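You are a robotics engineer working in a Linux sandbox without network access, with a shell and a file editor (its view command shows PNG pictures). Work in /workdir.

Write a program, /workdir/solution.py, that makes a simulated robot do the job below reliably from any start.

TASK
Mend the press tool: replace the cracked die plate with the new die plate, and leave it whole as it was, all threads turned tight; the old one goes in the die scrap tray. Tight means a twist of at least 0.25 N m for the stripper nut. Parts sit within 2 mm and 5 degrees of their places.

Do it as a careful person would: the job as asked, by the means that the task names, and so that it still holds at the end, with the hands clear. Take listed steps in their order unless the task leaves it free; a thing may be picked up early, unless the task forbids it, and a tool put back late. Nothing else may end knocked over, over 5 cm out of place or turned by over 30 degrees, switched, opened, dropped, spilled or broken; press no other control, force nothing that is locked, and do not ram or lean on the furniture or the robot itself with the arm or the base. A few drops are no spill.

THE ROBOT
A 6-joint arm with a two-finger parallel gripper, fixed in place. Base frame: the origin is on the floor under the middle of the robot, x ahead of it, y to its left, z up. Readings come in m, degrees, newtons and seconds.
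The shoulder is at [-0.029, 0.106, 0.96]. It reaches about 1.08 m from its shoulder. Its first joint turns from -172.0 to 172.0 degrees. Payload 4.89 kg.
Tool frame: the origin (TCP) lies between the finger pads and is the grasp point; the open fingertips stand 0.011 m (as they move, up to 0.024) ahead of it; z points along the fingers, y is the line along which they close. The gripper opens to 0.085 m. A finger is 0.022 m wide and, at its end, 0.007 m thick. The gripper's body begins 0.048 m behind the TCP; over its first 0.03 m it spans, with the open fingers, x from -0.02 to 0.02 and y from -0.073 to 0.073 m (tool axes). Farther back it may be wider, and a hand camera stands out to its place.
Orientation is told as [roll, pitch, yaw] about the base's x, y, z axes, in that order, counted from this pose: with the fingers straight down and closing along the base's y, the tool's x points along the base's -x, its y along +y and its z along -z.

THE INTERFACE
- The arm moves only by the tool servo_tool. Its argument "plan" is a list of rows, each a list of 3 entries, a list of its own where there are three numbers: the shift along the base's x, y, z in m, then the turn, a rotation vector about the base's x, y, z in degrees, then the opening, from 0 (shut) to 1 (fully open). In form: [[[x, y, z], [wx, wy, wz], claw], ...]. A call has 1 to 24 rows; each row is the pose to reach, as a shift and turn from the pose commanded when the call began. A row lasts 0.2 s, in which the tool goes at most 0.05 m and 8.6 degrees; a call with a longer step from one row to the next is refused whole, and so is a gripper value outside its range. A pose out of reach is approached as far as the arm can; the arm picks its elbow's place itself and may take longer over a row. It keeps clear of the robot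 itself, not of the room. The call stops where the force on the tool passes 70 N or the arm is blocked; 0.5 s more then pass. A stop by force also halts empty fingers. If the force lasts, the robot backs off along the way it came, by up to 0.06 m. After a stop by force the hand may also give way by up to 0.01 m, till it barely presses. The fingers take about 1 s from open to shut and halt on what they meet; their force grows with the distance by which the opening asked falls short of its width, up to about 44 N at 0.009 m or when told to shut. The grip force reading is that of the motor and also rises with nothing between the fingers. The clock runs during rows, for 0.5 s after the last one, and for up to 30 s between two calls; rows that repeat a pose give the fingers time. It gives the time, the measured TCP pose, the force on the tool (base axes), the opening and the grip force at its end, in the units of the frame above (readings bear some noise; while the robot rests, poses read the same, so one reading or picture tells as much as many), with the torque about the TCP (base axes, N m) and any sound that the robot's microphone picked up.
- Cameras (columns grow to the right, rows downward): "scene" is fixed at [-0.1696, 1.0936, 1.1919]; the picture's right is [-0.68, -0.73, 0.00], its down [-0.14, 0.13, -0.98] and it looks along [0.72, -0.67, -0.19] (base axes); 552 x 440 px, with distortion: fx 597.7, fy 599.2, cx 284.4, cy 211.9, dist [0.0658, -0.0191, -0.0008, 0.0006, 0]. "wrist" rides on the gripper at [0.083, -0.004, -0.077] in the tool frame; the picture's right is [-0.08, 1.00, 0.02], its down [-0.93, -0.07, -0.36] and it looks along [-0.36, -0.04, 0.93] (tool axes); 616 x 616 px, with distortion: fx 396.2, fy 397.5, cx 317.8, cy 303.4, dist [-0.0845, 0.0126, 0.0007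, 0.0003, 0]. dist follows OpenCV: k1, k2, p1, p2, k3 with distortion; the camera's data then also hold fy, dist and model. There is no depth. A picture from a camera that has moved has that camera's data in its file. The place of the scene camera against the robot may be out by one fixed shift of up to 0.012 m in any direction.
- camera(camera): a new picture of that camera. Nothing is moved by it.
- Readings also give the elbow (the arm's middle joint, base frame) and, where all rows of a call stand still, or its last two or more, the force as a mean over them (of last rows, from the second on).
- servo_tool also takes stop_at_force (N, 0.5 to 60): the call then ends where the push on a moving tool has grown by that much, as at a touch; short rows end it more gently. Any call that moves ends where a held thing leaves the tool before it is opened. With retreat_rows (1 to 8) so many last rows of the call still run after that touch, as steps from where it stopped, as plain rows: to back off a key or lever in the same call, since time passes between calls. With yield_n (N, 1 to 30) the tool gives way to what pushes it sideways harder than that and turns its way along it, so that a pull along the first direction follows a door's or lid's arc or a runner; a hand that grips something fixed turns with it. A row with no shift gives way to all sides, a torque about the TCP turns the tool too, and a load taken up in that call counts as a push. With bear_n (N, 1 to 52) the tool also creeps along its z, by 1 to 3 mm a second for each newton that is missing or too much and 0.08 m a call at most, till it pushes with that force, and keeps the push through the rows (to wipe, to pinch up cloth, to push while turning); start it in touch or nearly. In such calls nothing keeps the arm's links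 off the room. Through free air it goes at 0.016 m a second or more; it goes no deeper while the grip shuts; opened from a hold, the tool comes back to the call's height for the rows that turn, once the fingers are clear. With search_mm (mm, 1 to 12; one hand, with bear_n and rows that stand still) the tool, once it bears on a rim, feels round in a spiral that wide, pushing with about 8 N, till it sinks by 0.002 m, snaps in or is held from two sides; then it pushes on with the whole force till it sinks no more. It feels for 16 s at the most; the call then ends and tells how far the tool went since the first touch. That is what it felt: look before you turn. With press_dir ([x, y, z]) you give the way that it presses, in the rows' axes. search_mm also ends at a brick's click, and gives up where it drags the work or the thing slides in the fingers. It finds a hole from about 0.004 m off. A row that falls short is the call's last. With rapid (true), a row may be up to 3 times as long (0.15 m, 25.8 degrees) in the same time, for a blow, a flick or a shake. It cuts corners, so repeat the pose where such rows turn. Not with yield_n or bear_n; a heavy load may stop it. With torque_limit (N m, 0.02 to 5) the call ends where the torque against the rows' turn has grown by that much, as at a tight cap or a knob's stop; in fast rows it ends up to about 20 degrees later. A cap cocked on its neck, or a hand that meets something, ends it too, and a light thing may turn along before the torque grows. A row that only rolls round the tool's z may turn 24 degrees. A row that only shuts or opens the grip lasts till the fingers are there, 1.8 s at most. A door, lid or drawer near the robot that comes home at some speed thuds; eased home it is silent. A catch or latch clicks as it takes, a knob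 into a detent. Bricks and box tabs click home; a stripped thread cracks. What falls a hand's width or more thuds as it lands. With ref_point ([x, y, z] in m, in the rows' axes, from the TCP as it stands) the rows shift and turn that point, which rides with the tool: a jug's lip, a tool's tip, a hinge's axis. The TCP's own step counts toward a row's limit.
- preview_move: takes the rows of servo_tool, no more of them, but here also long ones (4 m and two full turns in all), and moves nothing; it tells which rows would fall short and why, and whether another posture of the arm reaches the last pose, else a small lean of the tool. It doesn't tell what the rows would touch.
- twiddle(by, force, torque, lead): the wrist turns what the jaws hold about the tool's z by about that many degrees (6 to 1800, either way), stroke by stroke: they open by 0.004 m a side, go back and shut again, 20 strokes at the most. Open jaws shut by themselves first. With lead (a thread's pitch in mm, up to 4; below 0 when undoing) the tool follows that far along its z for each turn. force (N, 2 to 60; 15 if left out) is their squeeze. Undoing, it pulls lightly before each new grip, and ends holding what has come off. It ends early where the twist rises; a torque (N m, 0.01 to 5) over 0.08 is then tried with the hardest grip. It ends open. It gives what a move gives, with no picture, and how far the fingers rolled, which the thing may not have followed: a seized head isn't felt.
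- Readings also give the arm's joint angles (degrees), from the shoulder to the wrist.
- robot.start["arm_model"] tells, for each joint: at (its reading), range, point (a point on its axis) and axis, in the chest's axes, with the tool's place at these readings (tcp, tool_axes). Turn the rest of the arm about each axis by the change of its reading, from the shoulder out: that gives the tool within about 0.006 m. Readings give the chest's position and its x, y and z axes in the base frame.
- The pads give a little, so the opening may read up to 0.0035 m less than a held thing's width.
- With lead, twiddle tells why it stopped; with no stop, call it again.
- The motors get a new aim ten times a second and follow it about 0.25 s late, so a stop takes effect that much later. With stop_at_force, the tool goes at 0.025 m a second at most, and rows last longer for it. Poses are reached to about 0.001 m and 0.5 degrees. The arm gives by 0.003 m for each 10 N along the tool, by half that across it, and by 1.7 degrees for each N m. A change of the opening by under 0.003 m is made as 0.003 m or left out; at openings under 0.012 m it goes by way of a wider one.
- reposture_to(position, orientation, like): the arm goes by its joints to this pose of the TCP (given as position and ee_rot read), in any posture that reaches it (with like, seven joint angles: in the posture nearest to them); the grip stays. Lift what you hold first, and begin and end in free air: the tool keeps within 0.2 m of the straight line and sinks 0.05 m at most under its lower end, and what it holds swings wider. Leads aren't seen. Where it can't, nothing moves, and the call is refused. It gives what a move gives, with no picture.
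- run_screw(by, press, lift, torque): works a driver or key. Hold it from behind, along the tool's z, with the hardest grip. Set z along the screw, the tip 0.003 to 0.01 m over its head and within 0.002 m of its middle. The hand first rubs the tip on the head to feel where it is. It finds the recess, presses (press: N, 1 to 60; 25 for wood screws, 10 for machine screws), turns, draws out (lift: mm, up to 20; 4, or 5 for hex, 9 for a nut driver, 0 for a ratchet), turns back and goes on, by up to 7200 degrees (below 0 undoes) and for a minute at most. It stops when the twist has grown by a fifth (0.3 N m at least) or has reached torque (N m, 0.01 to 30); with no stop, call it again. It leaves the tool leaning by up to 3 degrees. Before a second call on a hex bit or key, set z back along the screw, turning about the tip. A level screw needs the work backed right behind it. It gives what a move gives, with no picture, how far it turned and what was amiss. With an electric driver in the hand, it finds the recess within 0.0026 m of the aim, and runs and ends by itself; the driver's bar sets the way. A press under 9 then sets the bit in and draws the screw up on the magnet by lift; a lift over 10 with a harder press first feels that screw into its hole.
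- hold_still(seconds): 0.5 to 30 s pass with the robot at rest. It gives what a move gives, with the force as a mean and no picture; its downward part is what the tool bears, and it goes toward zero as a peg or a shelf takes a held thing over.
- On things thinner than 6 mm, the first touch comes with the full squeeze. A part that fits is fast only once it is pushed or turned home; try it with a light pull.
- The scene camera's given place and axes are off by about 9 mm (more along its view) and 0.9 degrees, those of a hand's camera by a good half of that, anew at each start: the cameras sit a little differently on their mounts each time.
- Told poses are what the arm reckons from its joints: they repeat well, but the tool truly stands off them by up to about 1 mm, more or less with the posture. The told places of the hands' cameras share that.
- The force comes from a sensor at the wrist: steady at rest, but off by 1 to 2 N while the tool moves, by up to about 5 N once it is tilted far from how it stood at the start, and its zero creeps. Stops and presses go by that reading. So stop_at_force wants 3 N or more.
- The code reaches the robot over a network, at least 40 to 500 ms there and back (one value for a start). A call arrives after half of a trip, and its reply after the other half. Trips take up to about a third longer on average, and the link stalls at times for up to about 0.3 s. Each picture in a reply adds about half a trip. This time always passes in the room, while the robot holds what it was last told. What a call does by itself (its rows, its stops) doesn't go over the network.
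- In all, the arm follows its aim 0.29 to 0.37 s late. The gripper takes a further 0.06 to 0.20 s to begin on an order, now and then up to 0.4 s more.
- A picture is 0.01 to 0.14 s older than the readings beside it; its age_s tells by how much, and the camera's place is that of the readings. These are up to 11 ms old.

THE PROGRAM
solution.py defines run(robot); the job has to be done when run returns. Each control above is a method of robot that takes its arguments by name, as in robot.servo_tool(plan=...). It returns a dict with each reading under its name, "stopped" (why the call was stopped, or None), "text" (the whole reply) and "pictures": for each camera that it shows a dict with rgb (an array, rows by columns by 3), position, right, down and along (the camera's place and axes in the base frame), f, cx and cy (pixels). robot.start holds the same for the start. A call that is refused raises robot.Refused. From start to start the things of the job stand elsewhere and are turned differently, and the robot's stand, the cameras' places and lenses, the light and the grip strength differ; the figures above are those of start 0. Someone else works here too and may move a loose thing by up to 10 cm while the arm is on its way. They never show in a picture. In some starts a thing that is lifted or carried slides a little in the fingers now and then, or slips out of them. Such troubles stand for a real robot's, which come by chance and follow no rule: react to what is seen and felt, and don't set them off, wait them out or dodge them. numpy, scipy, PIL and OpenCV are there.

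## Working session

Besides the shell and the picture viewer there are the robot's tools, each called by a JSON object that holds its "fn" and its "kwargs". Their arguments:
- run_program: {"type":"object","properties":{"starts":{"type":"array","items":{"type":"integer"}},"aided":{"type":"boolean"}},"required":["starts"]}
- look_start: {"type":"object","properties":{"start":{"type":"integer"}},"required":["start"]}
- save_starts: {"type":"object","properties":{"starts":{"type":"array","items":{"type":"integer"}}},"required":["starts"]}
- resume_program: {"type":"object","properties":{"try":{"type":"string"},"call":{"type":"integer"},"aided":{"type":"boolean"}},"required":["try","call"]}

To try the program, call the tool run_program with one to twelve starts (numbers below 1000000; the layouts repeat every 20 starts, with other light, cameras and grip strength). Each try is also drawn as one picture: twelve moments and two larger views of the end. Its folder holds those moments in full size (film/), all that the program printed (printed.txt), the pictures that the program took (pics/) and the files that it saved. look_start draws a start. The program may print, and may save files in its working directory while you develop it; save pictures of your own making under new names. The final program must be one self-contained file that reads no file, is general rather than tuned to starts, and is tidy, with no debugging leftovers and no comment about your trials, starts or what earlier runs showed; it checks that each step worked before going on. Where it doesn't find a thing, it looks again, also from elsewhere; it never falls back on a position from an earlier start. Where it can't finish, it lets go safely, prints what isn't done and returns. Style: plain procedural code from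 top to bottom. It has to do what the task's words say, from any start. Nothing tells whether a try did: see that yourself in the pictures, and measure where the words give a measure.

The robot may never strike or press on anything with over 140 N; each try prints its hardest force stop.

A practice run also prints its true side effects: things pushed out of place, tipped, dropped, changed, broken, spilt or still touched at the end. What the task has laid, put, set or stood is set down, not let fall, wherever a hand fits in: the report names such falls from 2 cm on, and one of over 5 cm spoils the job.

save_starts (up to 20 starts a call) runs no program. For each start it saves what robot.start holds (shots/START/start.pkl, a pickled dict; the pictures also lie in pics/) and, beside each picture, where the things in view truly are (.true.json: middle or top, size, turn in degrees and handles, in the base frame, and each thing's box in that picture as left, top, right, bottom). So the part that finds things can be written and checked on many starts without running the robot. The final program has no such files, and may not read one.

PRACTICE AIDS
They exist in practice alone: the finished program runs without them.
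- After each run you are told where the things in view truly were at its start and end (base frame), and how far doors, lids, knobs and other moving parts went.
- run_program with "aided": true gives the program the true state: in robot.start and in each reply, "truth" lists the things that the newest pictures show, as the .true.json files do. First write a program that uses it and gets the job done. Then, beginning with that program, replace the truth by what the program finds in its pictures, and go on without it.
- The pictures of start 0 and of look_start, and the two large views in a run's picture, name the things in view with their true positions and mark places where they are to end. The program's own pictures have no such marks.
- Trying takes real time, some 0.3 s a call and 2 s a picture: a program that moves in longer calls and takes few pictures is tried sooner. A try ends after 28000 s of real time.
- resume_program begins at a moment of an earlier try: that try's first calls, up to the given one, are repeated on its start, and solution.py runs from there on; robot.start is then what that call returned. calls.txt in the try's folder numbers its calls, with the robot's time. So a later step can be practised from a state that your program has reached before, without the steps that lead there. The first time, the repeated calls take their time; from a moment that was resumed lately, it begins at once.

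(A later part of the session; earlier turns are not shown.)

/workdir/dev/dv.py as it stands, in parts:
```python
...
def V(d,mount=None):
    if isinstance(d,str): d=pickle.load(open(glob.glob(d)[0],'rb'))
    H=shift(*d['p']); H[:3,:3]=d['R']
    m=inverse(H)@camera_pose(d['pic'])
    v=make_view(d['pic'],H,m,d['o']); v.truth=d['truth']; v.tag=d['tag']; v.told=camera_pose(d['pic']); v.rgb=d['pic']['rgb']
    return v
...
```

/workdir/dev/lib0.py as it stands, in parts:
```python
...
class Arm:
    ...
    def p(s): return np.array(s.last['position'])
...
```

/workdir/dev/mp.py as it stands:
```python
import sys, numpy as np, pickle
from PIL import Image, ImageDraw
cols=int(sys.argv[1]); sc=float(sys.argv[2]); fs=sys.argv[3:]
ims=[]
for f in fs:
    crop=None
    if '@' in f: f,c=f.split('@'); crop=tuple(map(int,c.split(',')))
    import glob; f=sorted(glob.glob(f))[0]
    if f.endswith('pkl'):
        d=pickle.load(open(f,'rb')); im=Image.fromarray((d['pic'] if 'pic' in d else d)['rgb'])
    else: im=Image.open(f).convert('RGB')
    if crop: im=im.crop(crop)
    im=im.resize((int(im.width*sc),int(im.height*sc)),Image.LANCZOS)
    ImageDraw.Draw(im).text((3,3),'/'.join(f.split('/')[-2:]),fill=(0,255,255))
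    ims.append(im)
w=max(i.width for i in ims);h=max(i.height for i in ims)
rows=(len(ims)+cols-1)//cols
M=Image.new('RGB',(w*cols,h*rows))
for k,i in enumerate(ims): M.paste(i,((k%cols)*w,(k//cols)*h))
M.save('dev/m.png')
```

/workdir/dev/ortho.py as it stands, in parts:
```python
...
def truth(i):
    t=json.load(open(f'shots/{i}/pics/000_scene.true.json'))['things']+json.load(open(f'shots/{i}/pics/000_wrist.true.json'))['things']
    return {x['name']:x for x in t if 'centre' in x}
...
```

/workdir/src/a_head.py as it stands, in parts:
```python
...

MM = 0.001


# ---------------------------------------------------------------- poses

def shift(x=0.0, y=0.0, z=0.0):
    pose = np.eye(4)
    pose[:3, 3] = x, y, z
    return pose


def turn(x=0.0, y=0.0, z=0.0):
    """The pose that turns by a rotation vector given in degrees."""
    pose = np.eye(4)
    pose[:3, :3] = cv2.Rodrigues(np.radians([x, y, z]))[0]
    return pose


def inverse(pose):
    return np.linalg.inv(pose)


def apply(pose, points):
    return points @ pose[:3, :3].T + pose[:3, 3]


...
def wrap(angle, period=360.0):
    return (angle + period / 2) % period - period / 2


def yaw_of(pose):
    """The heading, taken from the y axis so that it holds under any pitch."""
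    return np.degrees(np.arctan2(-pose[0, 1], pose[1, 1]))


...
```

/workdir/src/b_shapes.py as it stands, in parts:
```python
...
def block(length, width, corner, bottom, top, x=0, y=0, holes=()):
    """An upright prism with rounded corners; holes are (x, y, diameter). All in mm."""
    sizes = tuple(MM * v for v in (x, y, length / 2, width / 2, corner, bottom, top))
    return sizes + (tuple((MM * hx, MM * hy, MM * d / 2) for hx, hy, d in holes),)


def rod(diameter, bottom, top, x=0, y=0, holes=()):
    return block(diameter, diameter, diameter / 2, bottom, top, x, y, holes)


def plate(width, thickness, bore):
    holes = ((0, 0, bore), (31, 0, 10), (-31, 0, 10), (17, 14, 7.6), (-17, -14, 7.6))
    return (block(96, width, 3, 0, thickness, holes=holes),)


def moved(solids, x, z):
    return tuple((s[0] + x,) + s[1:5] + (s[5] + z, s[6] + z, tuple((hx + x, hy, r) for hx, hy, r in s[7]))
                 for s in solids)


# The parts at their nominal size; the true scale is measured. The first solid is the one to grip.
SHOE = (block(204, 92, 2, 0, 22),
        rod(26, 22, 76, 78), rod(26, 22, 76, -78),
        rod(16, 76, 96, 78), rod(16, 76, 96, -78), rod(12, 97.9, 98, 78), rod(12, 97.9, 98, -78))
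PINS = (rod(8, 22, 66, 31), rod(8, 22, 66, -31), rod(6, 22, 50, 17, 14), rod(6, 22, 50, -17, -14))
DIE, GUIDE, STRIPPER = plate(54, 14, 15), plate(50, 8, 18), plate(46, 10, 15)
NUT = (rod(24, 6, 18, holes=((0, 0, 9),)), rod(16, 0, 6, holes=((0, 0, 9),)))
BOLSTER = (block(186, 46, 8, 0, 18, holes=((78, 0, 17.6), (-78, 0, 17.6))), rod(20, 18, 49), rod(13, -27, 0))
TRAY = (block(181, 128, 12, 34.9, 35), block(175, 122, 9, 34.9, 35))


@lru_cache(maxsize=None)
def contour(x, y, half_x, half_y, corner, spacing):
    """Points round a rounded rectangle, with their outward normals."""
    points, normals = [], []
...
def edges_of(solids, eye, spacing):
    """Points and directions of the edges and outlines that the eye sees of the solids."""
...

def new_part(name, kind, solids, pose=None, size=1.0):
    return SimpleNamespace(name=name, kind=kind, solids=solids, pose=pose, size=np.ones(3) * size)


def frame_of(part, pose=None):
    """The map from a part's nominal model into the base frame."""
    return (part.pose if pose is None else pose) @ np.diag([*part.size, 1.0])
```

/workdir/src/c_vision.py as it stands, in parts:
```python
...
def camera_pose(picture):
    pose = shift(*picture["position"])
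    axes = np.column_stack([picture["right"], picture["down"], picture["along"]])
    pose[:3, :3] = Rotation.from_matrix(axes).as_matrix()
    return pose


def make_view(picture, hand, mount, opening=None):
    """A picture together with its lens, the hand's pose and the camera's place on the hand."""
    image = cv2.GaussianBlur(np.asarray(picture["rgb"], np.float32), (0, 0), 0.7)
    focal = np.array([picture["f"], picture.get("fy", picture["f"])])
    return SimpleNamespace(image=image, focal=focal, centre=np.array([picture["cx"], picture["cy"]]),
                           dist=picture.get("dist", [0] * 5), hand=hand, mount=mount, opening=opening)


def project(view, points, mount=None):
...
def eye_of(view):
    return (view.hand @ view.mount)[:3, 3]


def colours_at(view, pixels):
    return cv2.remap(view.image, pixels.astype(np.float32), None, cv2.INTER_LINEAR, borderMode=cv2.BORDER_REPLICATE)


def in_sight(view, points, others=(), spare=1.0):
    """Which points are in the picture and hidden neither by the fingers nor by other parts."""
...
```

```bash
cd /workdir && cat solution.py; cat shots/0/pics/*wrist*.true.json | head -150
```

```text
import numpy as np, cv2, pickle
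from scipy.spatial.transform import Rotation as Rot
R0=np.diag([-1.,1,-1])
def rz(a): return Rot.from_euler('z',a,degrees=True).as_matrix()
def ry(a): return Rot.from_euler('y',a,degrees=True).as_matrix()
class Arm:
    def __init__(s,robot):
        s.r=robot; s.last=robot.start; s.claw=min(1,s.last['opening']/0.085); s.n=0; s.T={}; s.upd(robot.start); s.log=[]
    def upd(s,r):
        t=r.get('truth',[]); t=t['things'] if isinstance(t,dict) else t
        new={}
        for x in t:
            if 'centre' in x: new.setdefault(x['name'],[]).append(x)
            elif 'top' in x: new.setdefault(x['name']+' top',[]).append(x)
        s.T.update(new); return new
    @property
    def p(s): return np.array(s.last['position'])
    @property
    def R(s): return Rot.from_euler('xyz',s.last['ee_rot'],degrees=True).as_matrix()
    def show(s,tag=''):
        l=s.last
        extra={k:v for k,v in l.items() if k not in('time','position','ee_rot','contact_force','moment','opening','grip_force','stopped','text','pictures','truth','elbow','joint angles','chest position','chest axes',"joints allow a turn about the tool's z of")}
        print(tag,'t',l['time'],'p',l['position'],'rot',l['ee_rot'],'F',l['contact_force'],'M',l['moment'],'o',l['opening'],'g',l['grip_force'],'stop',l['stopped'],extra)
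    def go(s,p=None,R=None,claw=None,step=0.04,hold=0,fix=0,**kw):
        p=s.p if p is None else np.array(p,float); R=s.R if R is None else R
        if claw is not None: s.claw=claw
        d=p-s.p; w=Rot.from_matrix(R@s.R.T).as_rotvec(degrees=True)
        n=max(1,int(np.ceil(max(np.linalg.norm(d)/step,np.linalg.norm(w)/8))))
        k=0
        while k<n:
            m=min(24-hold,n-k)
            rows=[[list(d*(i+1)/n),list(w*(i+1)/n),s.claw] for i in range(m)]
            k+=m
            if k==n: rows+= [rows[-1]]*hold
            s.last=s.r.servo_tool(plan=rows,**kw)
            if s.last['stopped']: return s.last
        if fix: s.go(p,R,fix=fix-1)
        return s.last
    def grip(s,w):
        s.claw=min(1,w/0.085); s.last=s.r.servo_tool(plan=[[[0,0,0],[0,0,0],s.claw]]*3)
    def pic(s,tag,cam='wrist'):
        r=s.r.camera(camera=cam); t=s.upd(r)
        s.n+=1
        pickle.dump(dict(tag=tag,pic=r['pictures'][cam],p=s.p,R=s.R,o=s.last['opening'],truth=t),open(f'my_{s.n:02d}_{tag}.pkl','wb'))
        return t
def run(robot):
    a=Arm(robot)
    B=a.T['punch bolster'][0]; c=np.array(B['centre']); s=B['size'][0]/0.186
    z0=a.T['new die plate'][0]['foot_top_z'][0]; c[2]=z0
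    Z=np.array([0,0,1.])
    az=np.degrees(np.arctan2(c[1],c[0]-0.06)); A=rz(az)
    f=B['yaw']+90; F=rz(f)
    g=f+90 if abs(f+90-az+10)<abs(f-90-az+10) else f-90
    G=rz(g); G2=rz(2*f-g)
    state={}
    def pic(tag):
        t=a.pic(tag)
        for n in ('punch bolster','new die plate','die scrap tray','die shoe','leaflet'):
            if n in t:
                x=t[n][0]; k=(x['centre'],x['yaw'],x['tilt'])
                if n in state and (np.abs(np.array(k[0])-state[n][0]).max()>0.0015 or abs(k[1]-state[n][1])>1): print('   ',tag,n,k,'rel',np.round(a.R.T@(np.array(k[0])-a.p)*1000,1),round(k[1]-a.last['ee_rot'][2]),a.last['opening'])
                state[n]=k
    for n in ('punch bolster','new die plate','die scrap tray'):
        if n in a.T: x=a.T[n][0]; state[n]=(x['centre'],x['yaw'],x['tilt'])
    def go(*x,**k):
        a.go(*x,**k)
        if (a.last['stopped'] and 'as much as was asked' not in a.last['stopped']) or 'sound' in a.last['text']: a.show('!!')
    for k,dy in enumerate((0,0.22,-0.28)):
        go(c+A@[-0.14-abs(dy)*0.2,dy,0.36],A@ry(10)); pic('survey%d'%k)
    go(c+A@[-0.05,0,0.26],F); pic('cal0')
    go(c+Z*0.18,G2); pic('cal1')
    go(c+Z*0.17,F); pic('cal2')
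    go(c+Z*0.18,G); pic('cal3')
    c[:2]=a.T['punch bolster'][0]['centre'][:2]
    a.grip(0.07)
    h=0.078*s+0.021
    go(c+Z*h,G,fix=1); a.grip(0); print('grip',a.last['opening'],a.last['grip_force'],s); pic('bol_grip')
    go(a.p+Z*0.04,G,stop_at_force=30); pic('bol_up')
    go(c+Z*0.18,G); pic('bol_up2')
    tr=a.T['die scrap tray'][0]
    t=np.array(tr['centre']); t[2]=z0; at=np.degrees(np.arctan2(t[1],t[0]-0.06)); Gt=rz((tr['yaw']+90-at+90)%180-90+at)
    go(t+Z*0.18,Gt); pic('bol_over');go(t+Z*0.09,Gt); pic('bol_tray'); go(t+Z*0.03,Gt,stop_at_force=8); a.grip(0.07); go(t+Z*0.18,Gt); pic('bol_parked')
    go(c+Z*0.18,F); go(c+Z*0.15,F); pic('open')
    n=a.T['new die plate'][0]; p=np.array(n['centre']); p[2]=z0; at=np.degrees(np.arctan2(p[1],p[0]-0.06)); Gp=rz((n['yaw']-at+90)%180-90+at)
    go(p+Z*0.18,Gp); pic('new_hi')
    n=a.T['new die plate'][0]; p=np.array(n['centre']); p[2]=z0;  Gp=rz((n['yaw']-at+90)%180-90+at)
    go(p+Z*0.08,Gp,claw=0.9); pic('new_lo'); go(p+Z*0.0235,Gp); a.grip(0); pic('new_grip'); go(p+Z*0.15,Gp); pic('new_up')
    go(c+Z*0.15,G); pic('new_over'); go(p+Z*0.15,Gp); pic('new_back'); go(p+Z*0.04,Gp); go(p+Z*0.015,Gp,stop_at_force=5); a.grip(0.075); go(p+Z*0.18,Gp); pic('new_parked')
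    t[:2]=a.T['punch bolster'][0]['centre'][:2]
    go(t+Z*0.18,Gt); pic('bol_again'); 
    b=a.T['punch bolster'][0]
    if b['tilt']>3: return
    t[:2]=b['centre'][:2]
    go([t[0],t[1],b['centre'][2]-0.087*s+h],Gt,fix=1); a.grip(0); go(t+Z*0.18,Gt); pic('bol_up3'); go(c+Z*0.18,G); go(c+Z*(h+0.03),G,fix=1); pic('bol_above')
    go(c+Z*(h-0.003),G,stop_at_force=10); pic('bol_down'); a.grip(0.07); go(c+Z*0.18,G); pic('end')
{"time_s": 0.0, "things": [{"name": "new die plate", "centre": [0.66, 0.2, 0.749], "size": [0.092, 0.052, 0.013], "yaw": -97.0, "tilt": 0, "foot_top_z": [0.742, 0.756], "box": [177, 440, 242, 478]}, {"name": "strip guide plate", "centre": [0.754, 0.397, 0.78], "size": [0.092, 0.048, 0.008], "yaw": -103.0, "tilt": 0, "foot_top_z": [0.777, 0.784], "box": [314, 501, 382, 526]}, {"name": "stripper plate", "centre": [0.754, 0.397, 0.789], "size": [0.092, 0.044, 0.01], "yaw": -103.0, "tilt": 0, "foot_top_z": [0.784, 0.794], "box": [314, 506, 382, 535]}, {"name": "stop collar", "centre": [0.771, 0.47, 0.789], "size": [0.025, 0.025, 0.052], "yaw": -103.0, "tilt": 0, "foot_top_z": [0.763, 0.815], "box": [387, 508, 409, 538]}, {"name": "stop collar", "centre": [0.737, 0.325, 0.789], "size": [0.025, 0.025, 0.052], "yaw": -103.0, "tilt": 0, "foot_top_z": [0.763, 0.815], "box": [287, 497, 306, 526]}, {"name": "punch bolster", "centre": [0.754, 0.397, 0.825], "size": [0.178, 0.044, 0.073], "yaw": -103.0, "tilt": 0, "foot_top_z": [0.789, 0.862], "box": [283, 521, 416, 575]}, {"name": "stripper nut", "centre": [0.761, 0.426, 0.802], "size": [0.023, 0.023, 0.017], "yaw": -103.0, "tilt": 0, "foot_top_z": [0.794, 0.811], "box": [361, 524, 377, 535]}, {"name": "stripper nut", "centre": [0.748, 0.369, 0.802], "size": [0.023, 0.023, 0.017], "yaw": -103.0, "tilt": 0, "foot_top_z":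 [0.794, 0.811], "box": [320, 519, 336, 530]}, {"name": "cracked die plate", "centre": [0.754, 0.397, 0.77], "size": [0.092, 0.052, 0.013], "yaw": -103.0, "tilt": 0, "foot_top_z": [0.763, 0.777], "box": [314, 493, 381, 522]}]}
```

```bash
cd /workdir && cat dev/t4.py; python dev/mp.py 4 0.75 runs/005_start2/my_01* runs/005_start2/my_02* runs/005_start2/my_03* runs/005_start2/my_14* runs/005_start5/my_01* runs/005_start5/my_02* runs/005_start5/my_03* runs/005_start5/my_13* runs/005_start9/my_01* runs/005_start9/my_02* runs/005_start9/my_03* runs/005_start9/my_07*
```

```text
exec(open('/workdir/dev/dv.py').read())
ims=[]
for i in (7,13,0,3):
    d=pickle.load(open(f'shots/{i}/start.pkl','rb')); c=d['pictures']['scene']
    v=make_view(c,np.eye(4),camera_pose(c)); H=shift(*d['position'])
    e=eye_of(v)-H[:3,3]; F=H@turn(z=0 if abs(e[1])>abs(e[0]) else 90)@turn(x=90)
    res=.5; X,Y=np.meshgrid(np.arange(-130,90,res),np.arange(150,-40,-res)); P=np.stack([X,Y,X*0],-1)*.001
    im=colours_at(v,project(v,apply(F,P))); im=(255*(im/255)**.5).astype(np.uint8)
    for x in range(-120,90,20):
        cv2.putText(im,str(x),(int((x+130)/res)-10,10),0,.35,(255,0,0))
        for y in range(-20,150,20):
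            cv2.circle(im,(int((x+130)/res),int((150-y)/res)),1,(255,0,0),-1); cv2.putText(im,str(y),(0,int((150-y)/res)+3),0,.35,(255,0,0))
    q=apply(inverse(F),d['pictures']['wrist']['position'])*1000; cv2.circle(im,(int((q[0]+130)/res),int((150-q[1])/res)),3,(0,255,0),-1)
    ims.append(im); print(e)
sheet(ims,4)
```

View /workdir/dev/m.png

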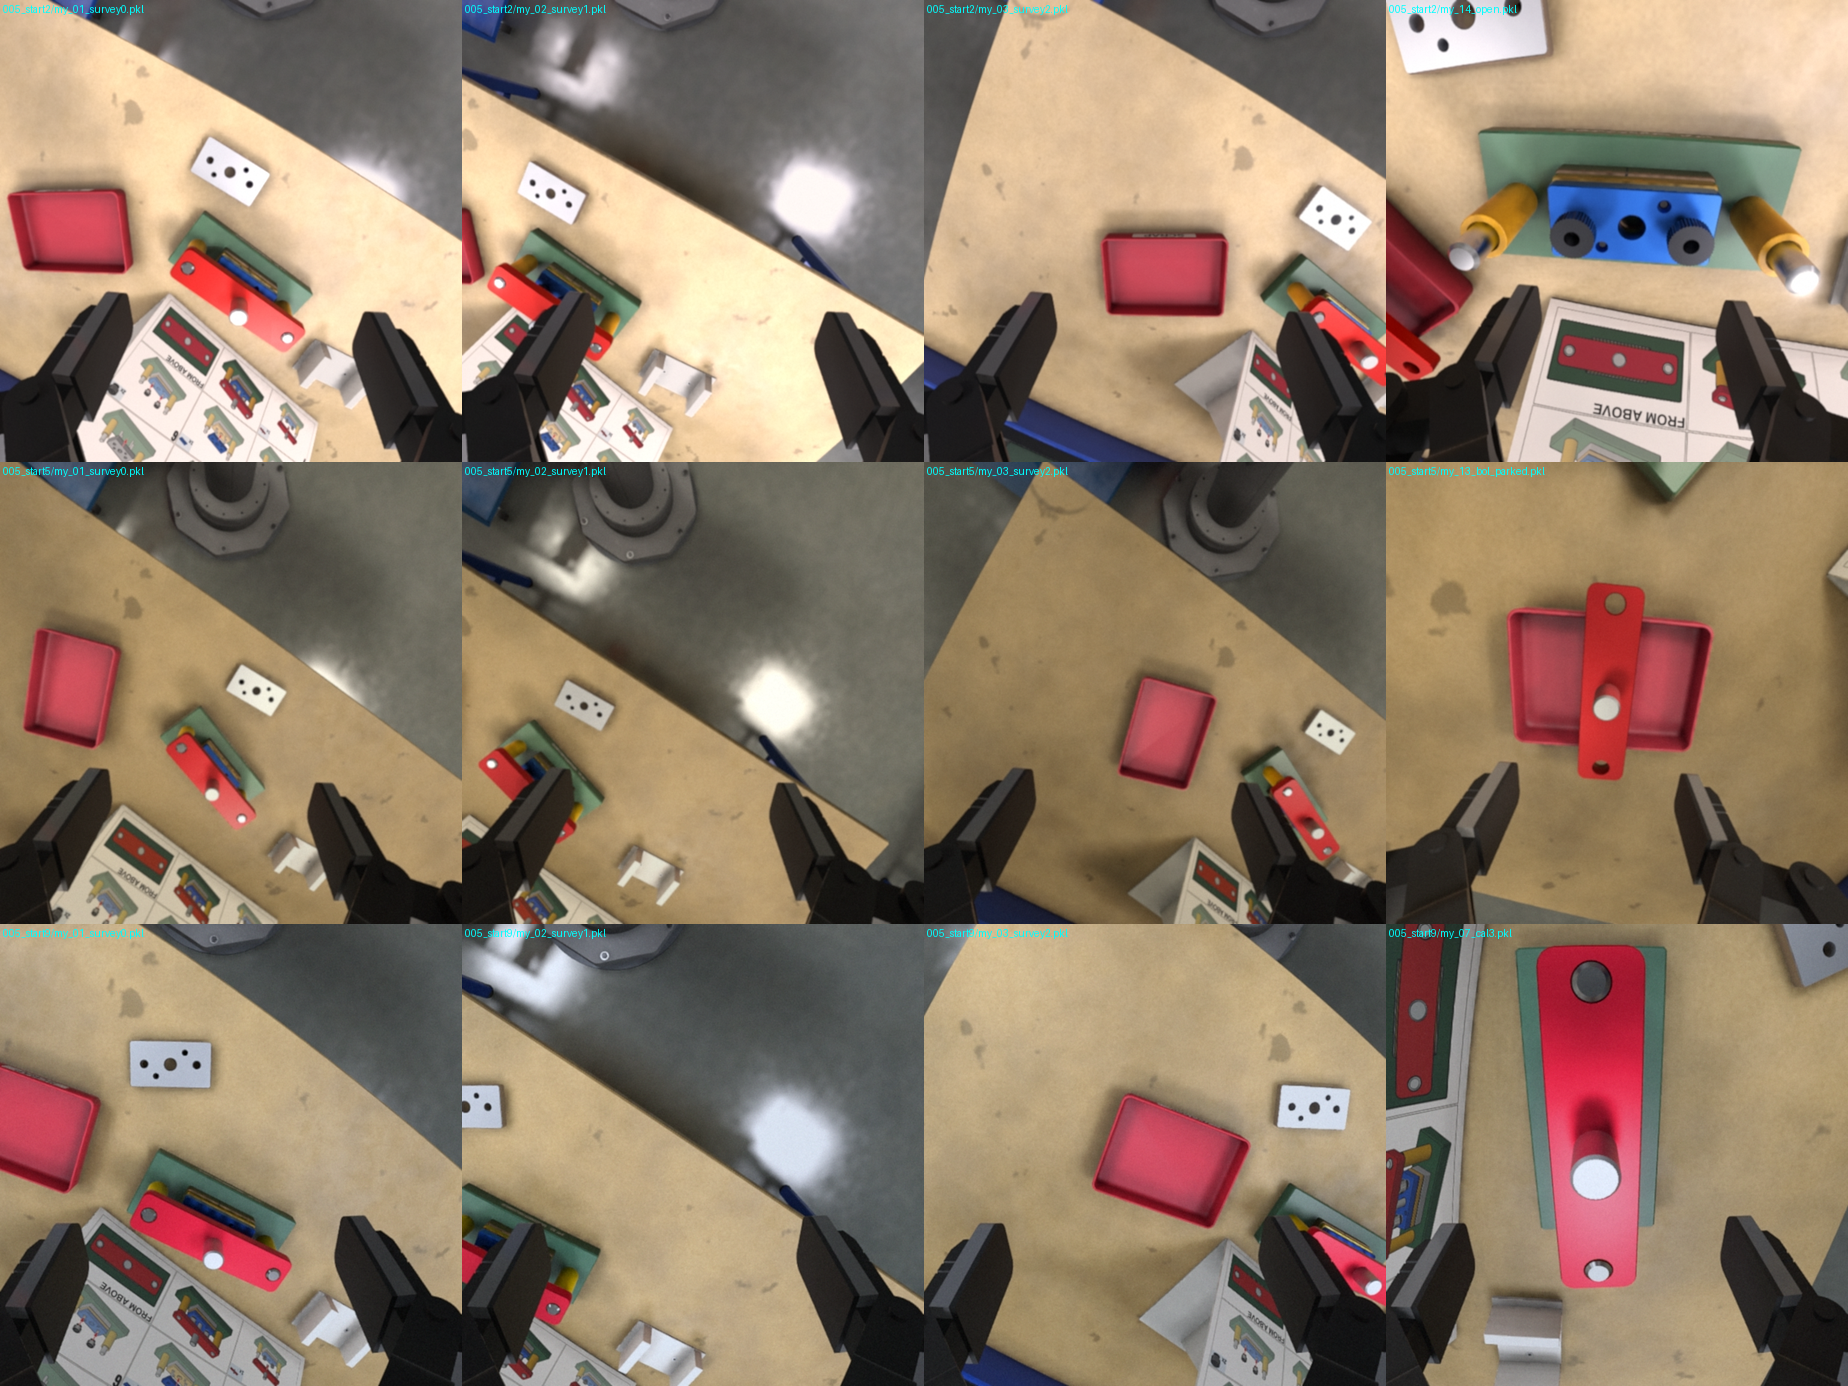

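```bash
cd /workdir && python - <<'E'
import re
s=open('src/b_shapes.py').read()
a=s.index('def plate('); b=s.index('@lru_cache')
s=s[:a]+'''def plate(width, thickness, bore):
    holes = ((0, 0, bore), (31, 0, 10.3), (-31, 0, 10.3), (17, 14, 7.5), (-17, -14, 7.5))
    return (block(96 - BEVEL, width - BEVEL, 2.7, 0, thickness, holes=holes),)


def moved(solids, x, z):
    return tuple((s[0] + x,) + s[1:5] + (s[5] + z, s[6] + z, tuple((hx + x, hy, r) for hx, hy, r in s[7]))
                 for s in solids)


# The parts at their nominal size in mm; the true scale is measured. The first solid is the main one.
BEVEL = 0.7     # bevelled edges make a face look so much smaller than the part is
SHOE = (block(203, 91.2, 2, 0, 22),
        rod(25.8, 22, 75.7, 78), rod(15.9, 75.7, 95.8, 78), rod(12.1, 97.9, 98, 78),
        rod(25.8, 22, 75.7, -78), rod(15.9, 75.7, 95.8, -78), rod(12.1, 97.9, 98, -78),
        rod(8, 22, 62.5, 31), rod(8, 22, 62.5, -31), rod(6, 22, 50, 17, 14), rod(6, 22, 50, -17, -14))
DIE, GUIDE, STRIPPER = plate(54, 14, 15.5), plate(50, 8, 19), plate(46, 10, 16)
NUT = (rod(23.6, 7.2, 18, holes=((0, 0, 8.3),)), rod(16.5, 0, 7.2, holes=((0, 0, 8.3),)))
BOLSTER = (block(185.1, 45.3, 7.7, 4.3, 18.9, holes=((78, 0, 17.7), (-78, 0, 17.7))),
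           rod(21.8, 18.9, 47), rod(13, -27, 4.3), rod(25, 0, 4.3, 78), rod(25, 0, 4.3, -78))
TRAY = (block(181, 128, 9, 0, 35), block(175, 122, 6, 34.9, 35))


'''+s[b:]
s=s.rstrip()+'''


def corners(solid, spacing=4 * MM):
    """Points round a solid's bottom and top."""
    flat = contour(*solid[:5], spacing)[0]
    return np.vstack([np.c_[flat, np.full(len(flat), z)] for z in solid[5:7]])


def outline(part, pose=None):
    return apply(frame_of(part, pose), np.vstack([corners(solid) for solid in part.solids]))


def middle_of(part, pose=None):
    return apply(frame_of(part, pose), np.array([0, 0, np.mean(part.solids[0][5:7])]))


def resting(part, pose, z):
    """The pose raised or lowered until the part's lowest point is at height z."""
    return shift(z=z - outline(part, pose)[:, 2].min()) @ pose


'''
open('src/b_shapes.py','w').write(s)
E
cat > src/d_search.py <<'E'
# ---------------------------------------------------------------- searching

def ramp(values, low, high):
    return np.clip((values - low) / (high - low), 0, 1)


def tint(colours, name):
    """How well colours answer to a name, from 0 to 1."""
    red, green, blue = np.moveaxis(colours + 4, -1, 0)
    if name == "red":
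        return ramp(red / green, 1.45, 1.75)
    if name == "green":
        return ramp(green / red, 1.03, 1.13) * ramp(green / blue, 0.9, 1.0)
    if name == "black":
        return ramp(colours.max(axis=-1), 150, 110)
    bluish = ramp(blue / red, 1.5, 1.9)
    return bluish if name == "blue" else 1 - bluish


def level_grid(centre, half, step, z):
    ticks = np.arange(-half, half, step)
    x, y = np.meshgrid(centre[0] + ticks, centre[1] + ticks, indexing="ij")
    return np.stack([x, y, np.full_like(x, z)], axis=-1)


def top_view(view, grid):
    """The picture laid onto a level grid: colours, edge strength, edge direction and where it is valid."""
    colours = colours_at(view, project(view, grid))
    valid = in_sight(view, grid.reshape(-1, 3), spare=3).reshape(grid.shape[:2])
    dx, dy = (cv2.Sobel(colours, cv2.CV_32F, *order, scale=1 / 8) for order in ((0, 1), (1, 0)))
    tensor = ((dx + 1j * dy) ** 2).sum(axis=2)
    return colours, np.sqrt(np.abs(tensor)), np.angle(tensor) / 2, valid


def template(view, part, pose, z, step):
    """Where the part's edges and its plain face fall on a grid at height z: rows of (layer, i, j)."""
    eye, frame, solid = eye_of(view), frame_of(part, pose), part.solids[0]

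    def cast(points):
        points = apply(frame, points)
        return (eye + (points - eye) * (z - eye[2]) / (points[:, 2:] - eye[2]) - pose[:3, 3])[:, :2] / step

    local_eye = apply(inverse(frame), eye)
    if abs(pose[2, 2]) > 0.6:
        top = solid[6] if pose[2, 2] > 0 else solid[5]
        points, tangents = edges_of(part.solids[:1], np.array([0, 0, 9 * pose[2, 2]]), 3 * step)
        face = contour(0, 0, 0.82 * solid[2], 0.75 * solid[3], 0.7 * solid[4], 6 * step)[0]
        face = np.c_[face, np.full(len(face), top)]
    else:
        points, tangents = edges_of(part.solids, local_eye, 3 * step)
        face = 0.7 * points[::4] + 0.3 * points.mean(axis=0)
    spots = cast(points)
    along = cast(points + MM * tangents) - spots
    layers = np.round(np.arctan2(along[:, 0], -along[:, 1]) / (np.pi / 8)) % 8
    return np.round(np.c_[layers, spots]).astype(int), np.round(np.c_[np.full(len(face), 8), cast(face)]).astype(int)


def likely_poses(view, part, poses, half, count):
    """Slide the part, in each of the poses, up to half metres over the picture; the best matches first."""
    radius = np.hypot(*part.solids[0][2:4])
    step, rim = max(radius / 27, MM), 45
    centre, z = poses[0][:3, 3], apply(frame_of(part, poses[0]), corners(part.solids[0]))[:, 2].max()
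    grid = level_grid(centre, half + rim * step, step, z)
    colours, strength, direction, valid = top_view(view, grid)
    edges = ramp(strength, 2, 10)
    layers = [edges * np.maximum(np.cos(2 * direction - k * np.pi / 4), 0) ** 2 for k in range(8)]
    layers = [cv2.GaussianBlur(cv2.dilate(layer, np.ones((3, 3))), (0, 0), 0.8) for layer in layers]
    layers.append(tint(colours, part.colour) * (1 - ramp(strength, 6, 30) / 2))
    layers = np.where(valid, layers, 0.3).astype(np.float32)
    size = len(grid) - 2 * rim

    def mean_of(probes):
        total = np.zeros((size, size), np.float32)
        for layer, i, j in np.clip(probes, -rim, rim) + [0, rim, rim]:
            total += layers[layer, i:i + size, j:j + size]
        return total / len(probes)

    found = []
    for pose in poses:
        edge_probes, face_probes = template(view, part, pose, z, step)
        score = mean_of(edge_probes) * mean_of(face_probes)
        for _ in range(3):
            i, j = np.unravel_index(score.argmax(), score.shape)
            found.append((score[i, j], shift(*(grid[i + rim, j + rim] - centre)[:2]) @ pose))
            score[max(i - 15, 0):i + 15, max(j - 15, 0):j + 15] = 0
    return sorted(found, key=lambda entry: -entry[0])[:count]


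E
sed -i 's/^def new_part(name, kind, solids, pose=None, size=1.0):/def new_part(name, kind, colour, solids, pose=None, size=1.0):/; s/SimpleNamespace(name=name, kind=kind, solids=solids/SimpleNamespace(name=name, kind=kind, colour=colour, solids=solids/' src/b_shapes.py
cat > dev/t5.py <<'E'
exec(open('/workdir/dev/dv.py').read())
import json,time
def T(i,name):
    for f in sorted(glob.glob(f'shots/{i}/pics/*.true.json')):
        for t in json.load(open(f))['things']:
            if t['name']==name: return t
for i in range(1,13):
    B=T(i,'punch bolster'); s=B['size'][0]/.186*.996; z0=T(i,'new die plate')['foot_top_z'][0]
    out=[]
    for k in (1,2,3):
        v=V(f'runs/005_start{i}/my_0{k}*'); c=v.hand[:3,3]
        for name,part,poses in (
          ('punch bolster',new_part('b','bolster','red',BOLSTER),[shift(c[0],c[1],.74+.076)@turn(z=a) for a in range(0,180,5)]),
          ('die scrap tray',new_part('t','tray','red',TRAY),[shift(c[0],c[1],z0)@turn(z=a) for a in range(0,180,5)]),
          ('new die plate',new_part('n','plate','any',DIE,size=s),[shift(c[0],c[1],z0)@turn(z=a) for a in range(0,180,5)])):
            t0=time.time(); L=likely_poses(v,part,poses,.4,100); t=T(i,name) or v.truth.get(name,[None])[0]
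            if t is None: out.append('   --   '); continue
            good=[sc for sc,p in L if np.linalg.norm(p[:2,3]-t['centre'][:2])<.025 and abs(wrap(yaw_of(p)-t['yaw'],180))<9]
            bad=[sc for sc,p in L if np.linalg.norm(p[:2,3]-t['centre'][:2])>.025]
            out.append('%s %.2f/%.2f'%(name[0],max(good+[0]),max(bad+[0])))
        out.append('|')
    print(i,' '.join(out),round(time.time()-t0,1))
E
python dev/t5.py
```

```text
Traceback (most recent call last):
  File "/workdir/dev/t5.py", line 18, in <module>
    good=[sc for sc,p in L if np.linalg.norm(p[:2,3]-t['centre'][:2])<.025 and abs(wrap(yaw_of(p)-t['yaw'],180))<9]
                                                     ~^^^^^^^^^^
KeyError: 'centre'
```

```bash
cd /workdir && sed -i "s/if t\['name'\]==name: return t/if t['name']==name and 'centre' in t: return t/" dev/t5.py && python dev/t5.py
```

```text
1 p 0.61/0.30    --    n 0.93/0.54 | p 0.26/0.28    --    n 0.00/0.43 | p 0.00/0.42 d 0.86/0.36 n 0.93/0.53 | 0.4
2 p 0.63/0.43    --    n 0.96/0.50 | p 0.30/0.28    --    n 0.97/0.47 | p 0.00/0.41 d 0.82/0.38 n 0.97/0.47 | 0.4
3 p 0.64/0.31 d 0.41/0.41 n 0.94/0.56 | p 0.29/0.19 d 0.00/0.21 n 0.00/0.47 | p 0.00/0.38 d 0.77/0.32 n 0.94/0.50 | 0.4
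4 p 0.43/0.35 d 0.59/0.36 n 0.38/0.47 | p 0.18/0.26    --    n 0.00/0.46 | p 0.00/0.39 d 0.76/0.32 n 0.93/0.44 | 0.4
5 p 0.54/0.33 d 0.76/0.36 n 0.92/0.56 | p 0.25/0.23 d 0.00/0.21 n 0.93/0.49 | p 0.15/0.30 d 0.78/0.30 n 0.93/0.40 | 0.4
6 p 0.67/0.39 d 0.82/0.40 n 0.92/0.49 | p 0.34/0.28    --    n 0.91/0.50 | p 0.00/0.38 d 0.82/0.34 n 0.00/0.46 | 0.3
7 p 0.65/0.30    --    n 0.00/0.53 | p 0.36/0.27    --    n 0.00/0.46 | p 0.00/0.46 d 0.89/0.37 n 0.92/0.45 | 0.4
8 p 0.57/0.43 d 0.63/0.51 n 0.94/0.56 | p 0.27/0.24 d 0.00/0.21 n 0.94/0.51 | p 0.21/0.41 d 0.79/0.35 n 0.95/0.57 | 0.4
9 p 0.70/0.44 d 0.41/0.35 n 0.94/0.52 | p 0.15/0.17    --    n 0.41/0.48 | p 0.00/0.30 d 0.78/0.30 n 0.94/0.45 | 0.3
10 p 0.59/0.41    --    n 0.94/0.52 | p 0.28/0.27    --    n 0.00/0.46 | p 0.21/0.50 d 0.87/0.34 n 0.94/0.50 | 0.5
11 p 0.65/0.38 d 0.70/0.37 n 0.95/0.54 | p 0.33/0.24    --    n 0.00/0.46 | p 0.18/0.34 d 0.80/0.35 n 0.95/0.53 | 0.4
12 p 0.55/0.47 d 0.86/0.34 n 0.92/0.53 | p 0.30/0.30 d 0.00/0.31 n 0.94/0.45 | p 0.00/0.44 d 0.83/0.39 n 0.91/0.52 | 0.4
```

```bash
cd /workdir && python dev/mp.py 5 0.7 $(for i in $(seq 0 19); do echo shots/$i/pics/*scene.png; done)
```

```text
(no output)
```

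View /workdir/dev/m.png

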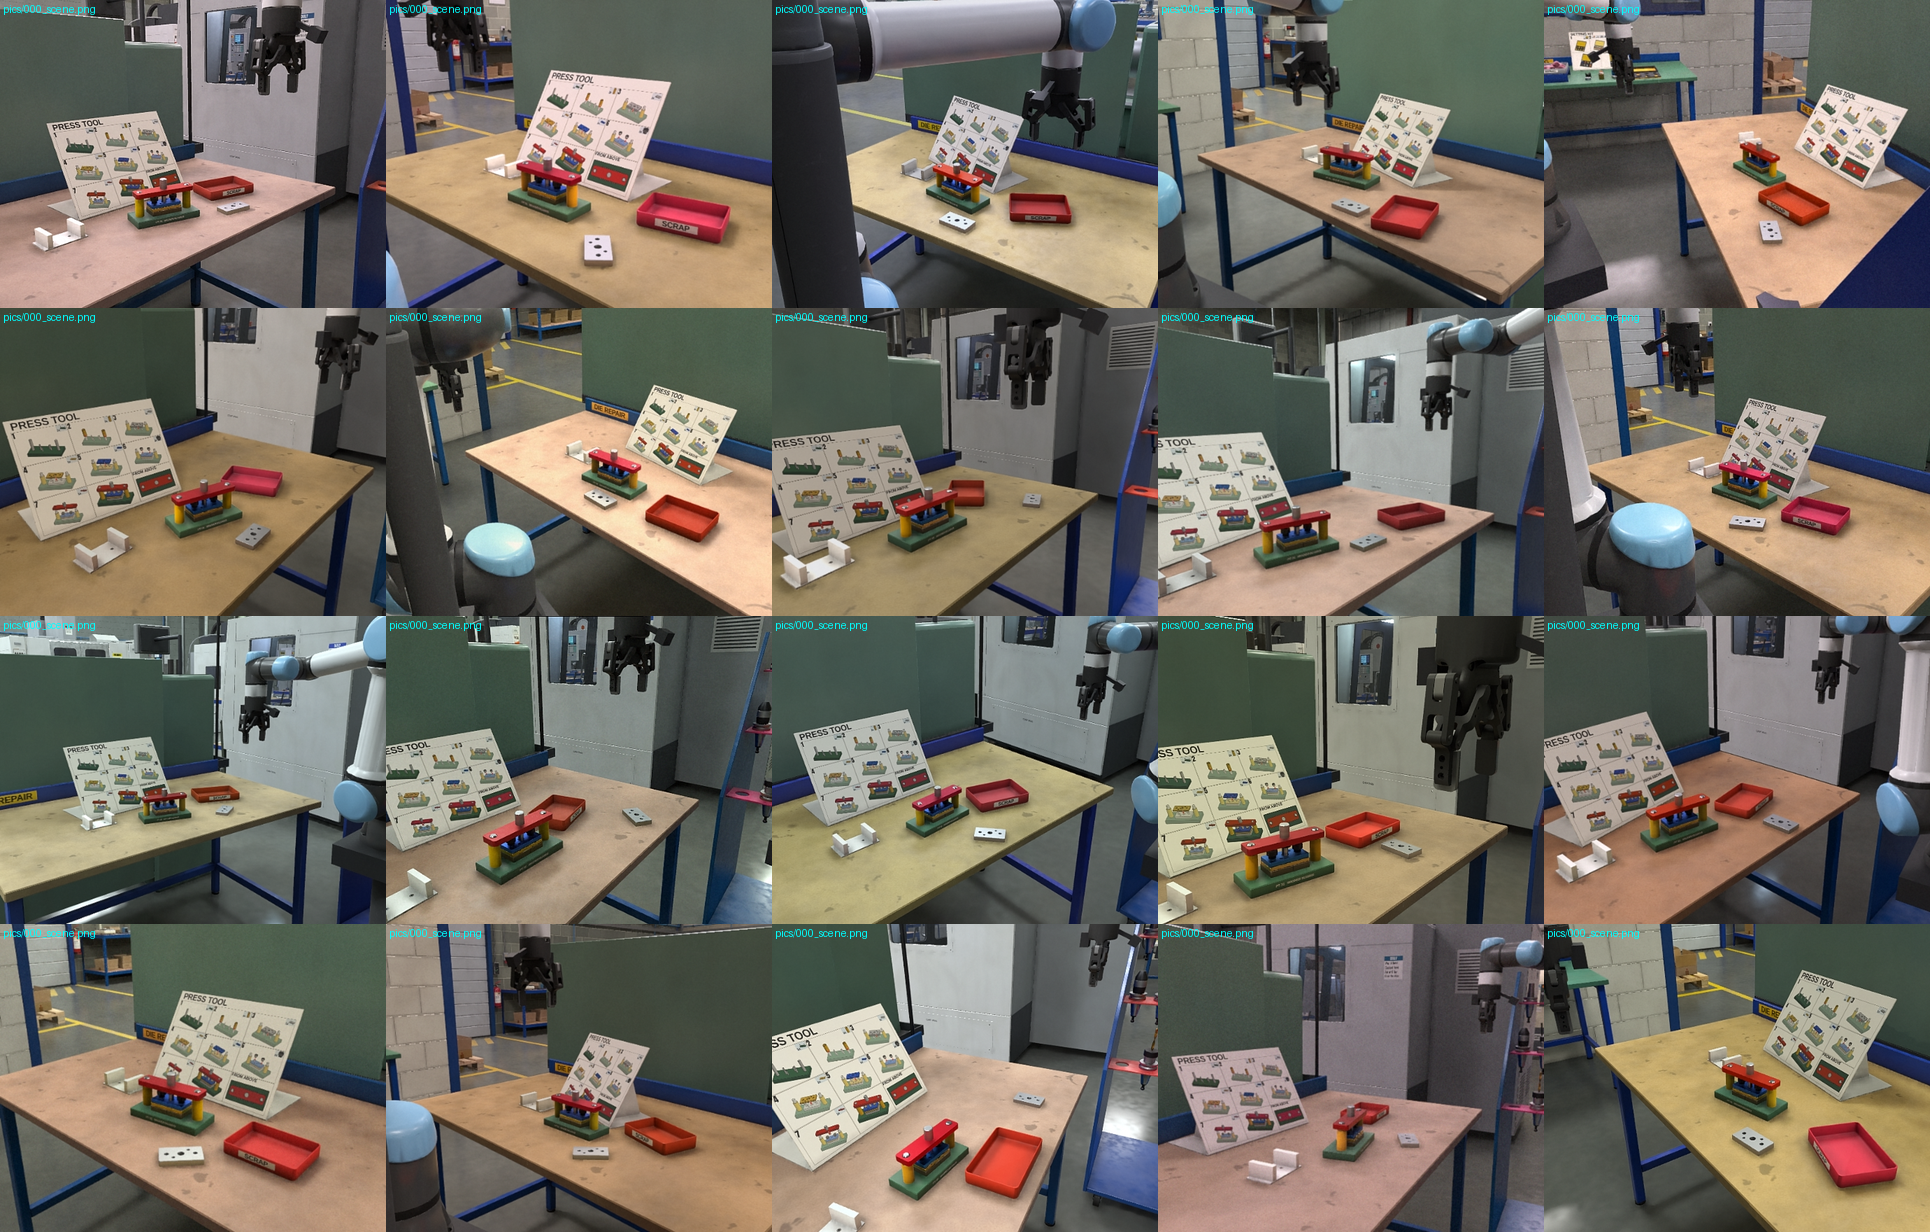

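```bash
cd /workdir && python - <<'E'
s=open('src/d_search.py').read()
s=s.replace('''    if name == "black":''','''    if name == "yellow":
        return ramp(green / blue, 1.7, 2.6) * ramp(red / green, 2.3, 1.9)
    if name == "black":''')
s=s.replace("ramp(green / red, 1.03, 1.13)","ramp(green / red, 0.98, 1.1)")
s+='''def spot_press(view):
    """Roughly where a distant picture shows the press: a red bar on yellow posts over blue and green."""
    marks = {"red": [(x, 0, 90) for x in (-85, -60, -30, 30, 60, 85)],
             "yellow": [(x, 0, z) for x in (-78, 78) for z in (35, 50)],
             "blue": [(x, y, 52) for x in (-40, 0, 40) for y in (-20, 20)],
             "green": [(x, y, 15) for x in (-90, -30, 30, 90) for y in (-38, 38)]}
    grid = level_grid(ARM_AXIS, 1.0, 0.01, BENCH_GUESS)
    found = []
    for yaw in range(0, 180, 15):
        score = 1.0
        for colour, points in marks.items():
            shares = [tint(colours_at(view, project(view, grid + offset)), colour)
                      for offset in apply(turn(z=yaw), MM * np.array(points))]
            score = score * (np.mean(shares, axis=0) + 0.1)
        found.append((score.max(), shift(*grid.reshape(-1, 3)[score.argmax()]) @ turn(z=yaw)))
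    return max(found, key=lambda entry: entry[0])


'''
open('src/d_search.py','w').write(s)
s=open('src/a_head.py').read()
s=s.replace("MM = 0.001\n","""MM = 0.001
ARM_AXIS = np.array([0.06, 0.0])    # where the first joint's axis stands
BENCH_GUESS = 0.75                  # a usual bench height; it only aims the first look
""")
open('src/a_head.py','w').write(s)
E
cat > dev/t6.py <<'E'
exec(open('/workdir/dev/dv.py').read())
import json,time
def T(i,name):
    for f in sorted(glob.glob(f'shots/{i}/pics/*.true.json')):
        for t in json.load(open(f))['things']:
            if t['name']==name and 'centre' in t: return t
import os
for i in sorted(map(int,os.listdir('shots'))):
    d=pickle.load(open(f'shots/{i}/start.pkl','rb')); c=d['pictures']['scene']
    v=make_view(c,np.eye(4),camera_pose(c)); t0=time.time(); sc,p=spot_press(v); B=T(i,'punch bolster')
    print(i,round(sc,2),(p[:2,3]-B['centre'][:2])*1000,round(wrap(yaw_of(p)-B['yaw'],180)),round(time.time()-t0,1),T(i,'new die plate')['foot_top_z'],T(i,'new die plate')['tilt'])
E
python dev/t6.py
```

```text
0 0.69 [  6. -17.] 13 0.8 [0.742, 0.756] 0
1 0.78 [ 6. 28.] 2 0.8 [0.739, 0.753] 0
2 0.67 [-52. -41.] 7 0.7 [0.738, 0.753] 0
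3 0.96 [41. 31.] 3 0.8 [0.749, 0.763] 0
4 0.35 [ 10. -10.] -5 0.7 [0.737, 0.75] 0
5 0.43 [-18.  -5.] -1 0.8 [0.739, 0.752] 0
6 0.96 [14. 30.] 0 0.8 [0.745, 0.76] 0
7 0.96 [-7. -9.] -3 0.8 [0.734, 0.749] 0
8 0.76 [-30.  25.] 13 0.7 [0.738, 0.752] 0
9 0.96 [10. 20.] -5 0.8 [0.733, 0.748] 0
10 0.77 [38.  2.] -8 0.7 [0.749, 0.762] 0
11 0.7 [14. -7.] -8 0.7 [0.738, 0.752] 0
12 0.58 [-3. 15.] 3 0.7 [0.737, 0.75] 0
13 0.77 [-16.  16.] -1 0.7 [0.746, 0.76] 0
14 0.93 [ 13. -12.] 3 0.7 [0.744, 0.759] 0
15 0.96 [-14.   4.] 3 0.7 [0.73, 0.745] 0
16 0.88 [28. -1.] -3 0.7 [0.745, 0.759] 0
17 0.19 [-9. 16.] 8 0.7 [0.742, 0.755] 0
18 0.17 [-2. -4.] 2 0.7 [0.741, 0.754] 0
19 0.53 [11.  7.] -10 0.8 [0.735, 0.749] 0
```

{"fn": "save_starts", "kwargs": {"starts": [20,21,22,23,24,25,26,27,28,29,30,31,32,33,34,35,36,37,38,39]}}

```text
shots/20: start.pkl, pics/000_scene.true.json, pics/000_wrist.true.json
shots/21: start.pkl, pics/000_scene.true.json, pics/000_wrist.true.json
shots/22: start.pkl, pics/000_scene.true.json, pics/000_wrist.true.json
shots/23: start.pkl, pics/000_scene.true.json, pics/000_wrist.true.json
shots/24: start.pkl, pics/000_scene.true.json, pics/000_wrist.true.json
shots/25: start.pkl, pics/000_scene.true.json, pics/000_wrist.true.json
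shots/26: start.pkl, pics/000_scene.true.json, pics/000_wrist.true.json
shots/27: start.pkl, pics/000_scene.true.json, pics/000_wrist.true.json
shots/28: start.pkl, pics/000_scene.true.json, pics/000_wrist.true.json
shots/29: start.pkl, pics/000_scene.true.json, pics/000_wrist.true.json
shots/30: start.pkl, pics/000_scene.true.json, pics/000_wrist.true.json
shots/31: start.pkl, pics/000_scene.true.json, pics/000_wrist.true.json
shots/32: start.pkl, pics/000_scene.true.json, pics/000_wrist.true.json
shots/33: start.pkl, pics/000_scene.true.json, pics/000_wrist.true.json
shots/34: start.pkl, pics/000_scene.true.json, pics/000_wrist.true.json
shots/35: start.pkl, pics/000_scene.true.json, pics/000_wrist.true.json
shots/36: start.pkl, pics/000_scene.true.json, pics/000_wrist.true.json
shots/37: start.pkl, pics/000_scene.true.json, pics/000_wrist.true.json
shots/38: start.pkl, pics/000_scene.true.json, pics/000_wrist.true.json
shots/39: start.pkl, pics/000_scene.true.json, pics/000_wrist.true.json
```

```bash
cd /workdir && python dev/t6.py | tail -20
```

```text
20 0.49 [-14.  13.] 13 0.4 [0.742, 0.756] 0
21 0.37 [26.  8.] 2 0.4 [0.739, 0.753] 0
22 0.89 [ 8. 19.] 7 0.4 [0.738, 0.753] 0
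23 0.71 [-29.  -8.] 3 0.4 [0.749, 0.763] 0
24 0.34 [ 0. 20.] -5 0.4 [0.737, 0.75] 0
25 0.38 [12. 55.] 14 0.4 [0.739, 0.752] 0
26 0.96 [-26. -20.] 0 0.4 [0.745, 0.76] 0
27 0.41 [33. 21.] -3 0.4 [0.734, 0.749] 0
28 0.86 [10. 25.] -2 0.4 [0.738, 0.752] 0
29 0.75 [-30. -30.] 10 0.5 [0.733, 0.748] 0
30 0.59 [8. 2.] 7 0.4 [0.749, 0.762] 0
31 0.55 [-5.  3.] 7 0.4 [0.738, 0.752] 0
32 0.42 [-33. -15.] 2 0.5 [0.737, 0.75] 0
33 0.53 [ 4. 15.] -1 0.5 [0.746, 0.76] 0
34 1.2 [-17.   8.] 3 0.5 [0.744, 0.759] 0
35 0.96 [-14.  -6.] 3 0.5 [0.73, 0.745] 0
36 0.96 [48. 19.] -3 0.5 [0.745, 0.759] 0
37 0.16 [-70. -44.] -7 0.5 [0.742, 0.755] 0
38 0.48 [-32. -34.] 2 0.5 [0.741, 0.754] 0
39 0.17 [-9. 27.] 5 0.5 [0.735, 0.749] 0
```

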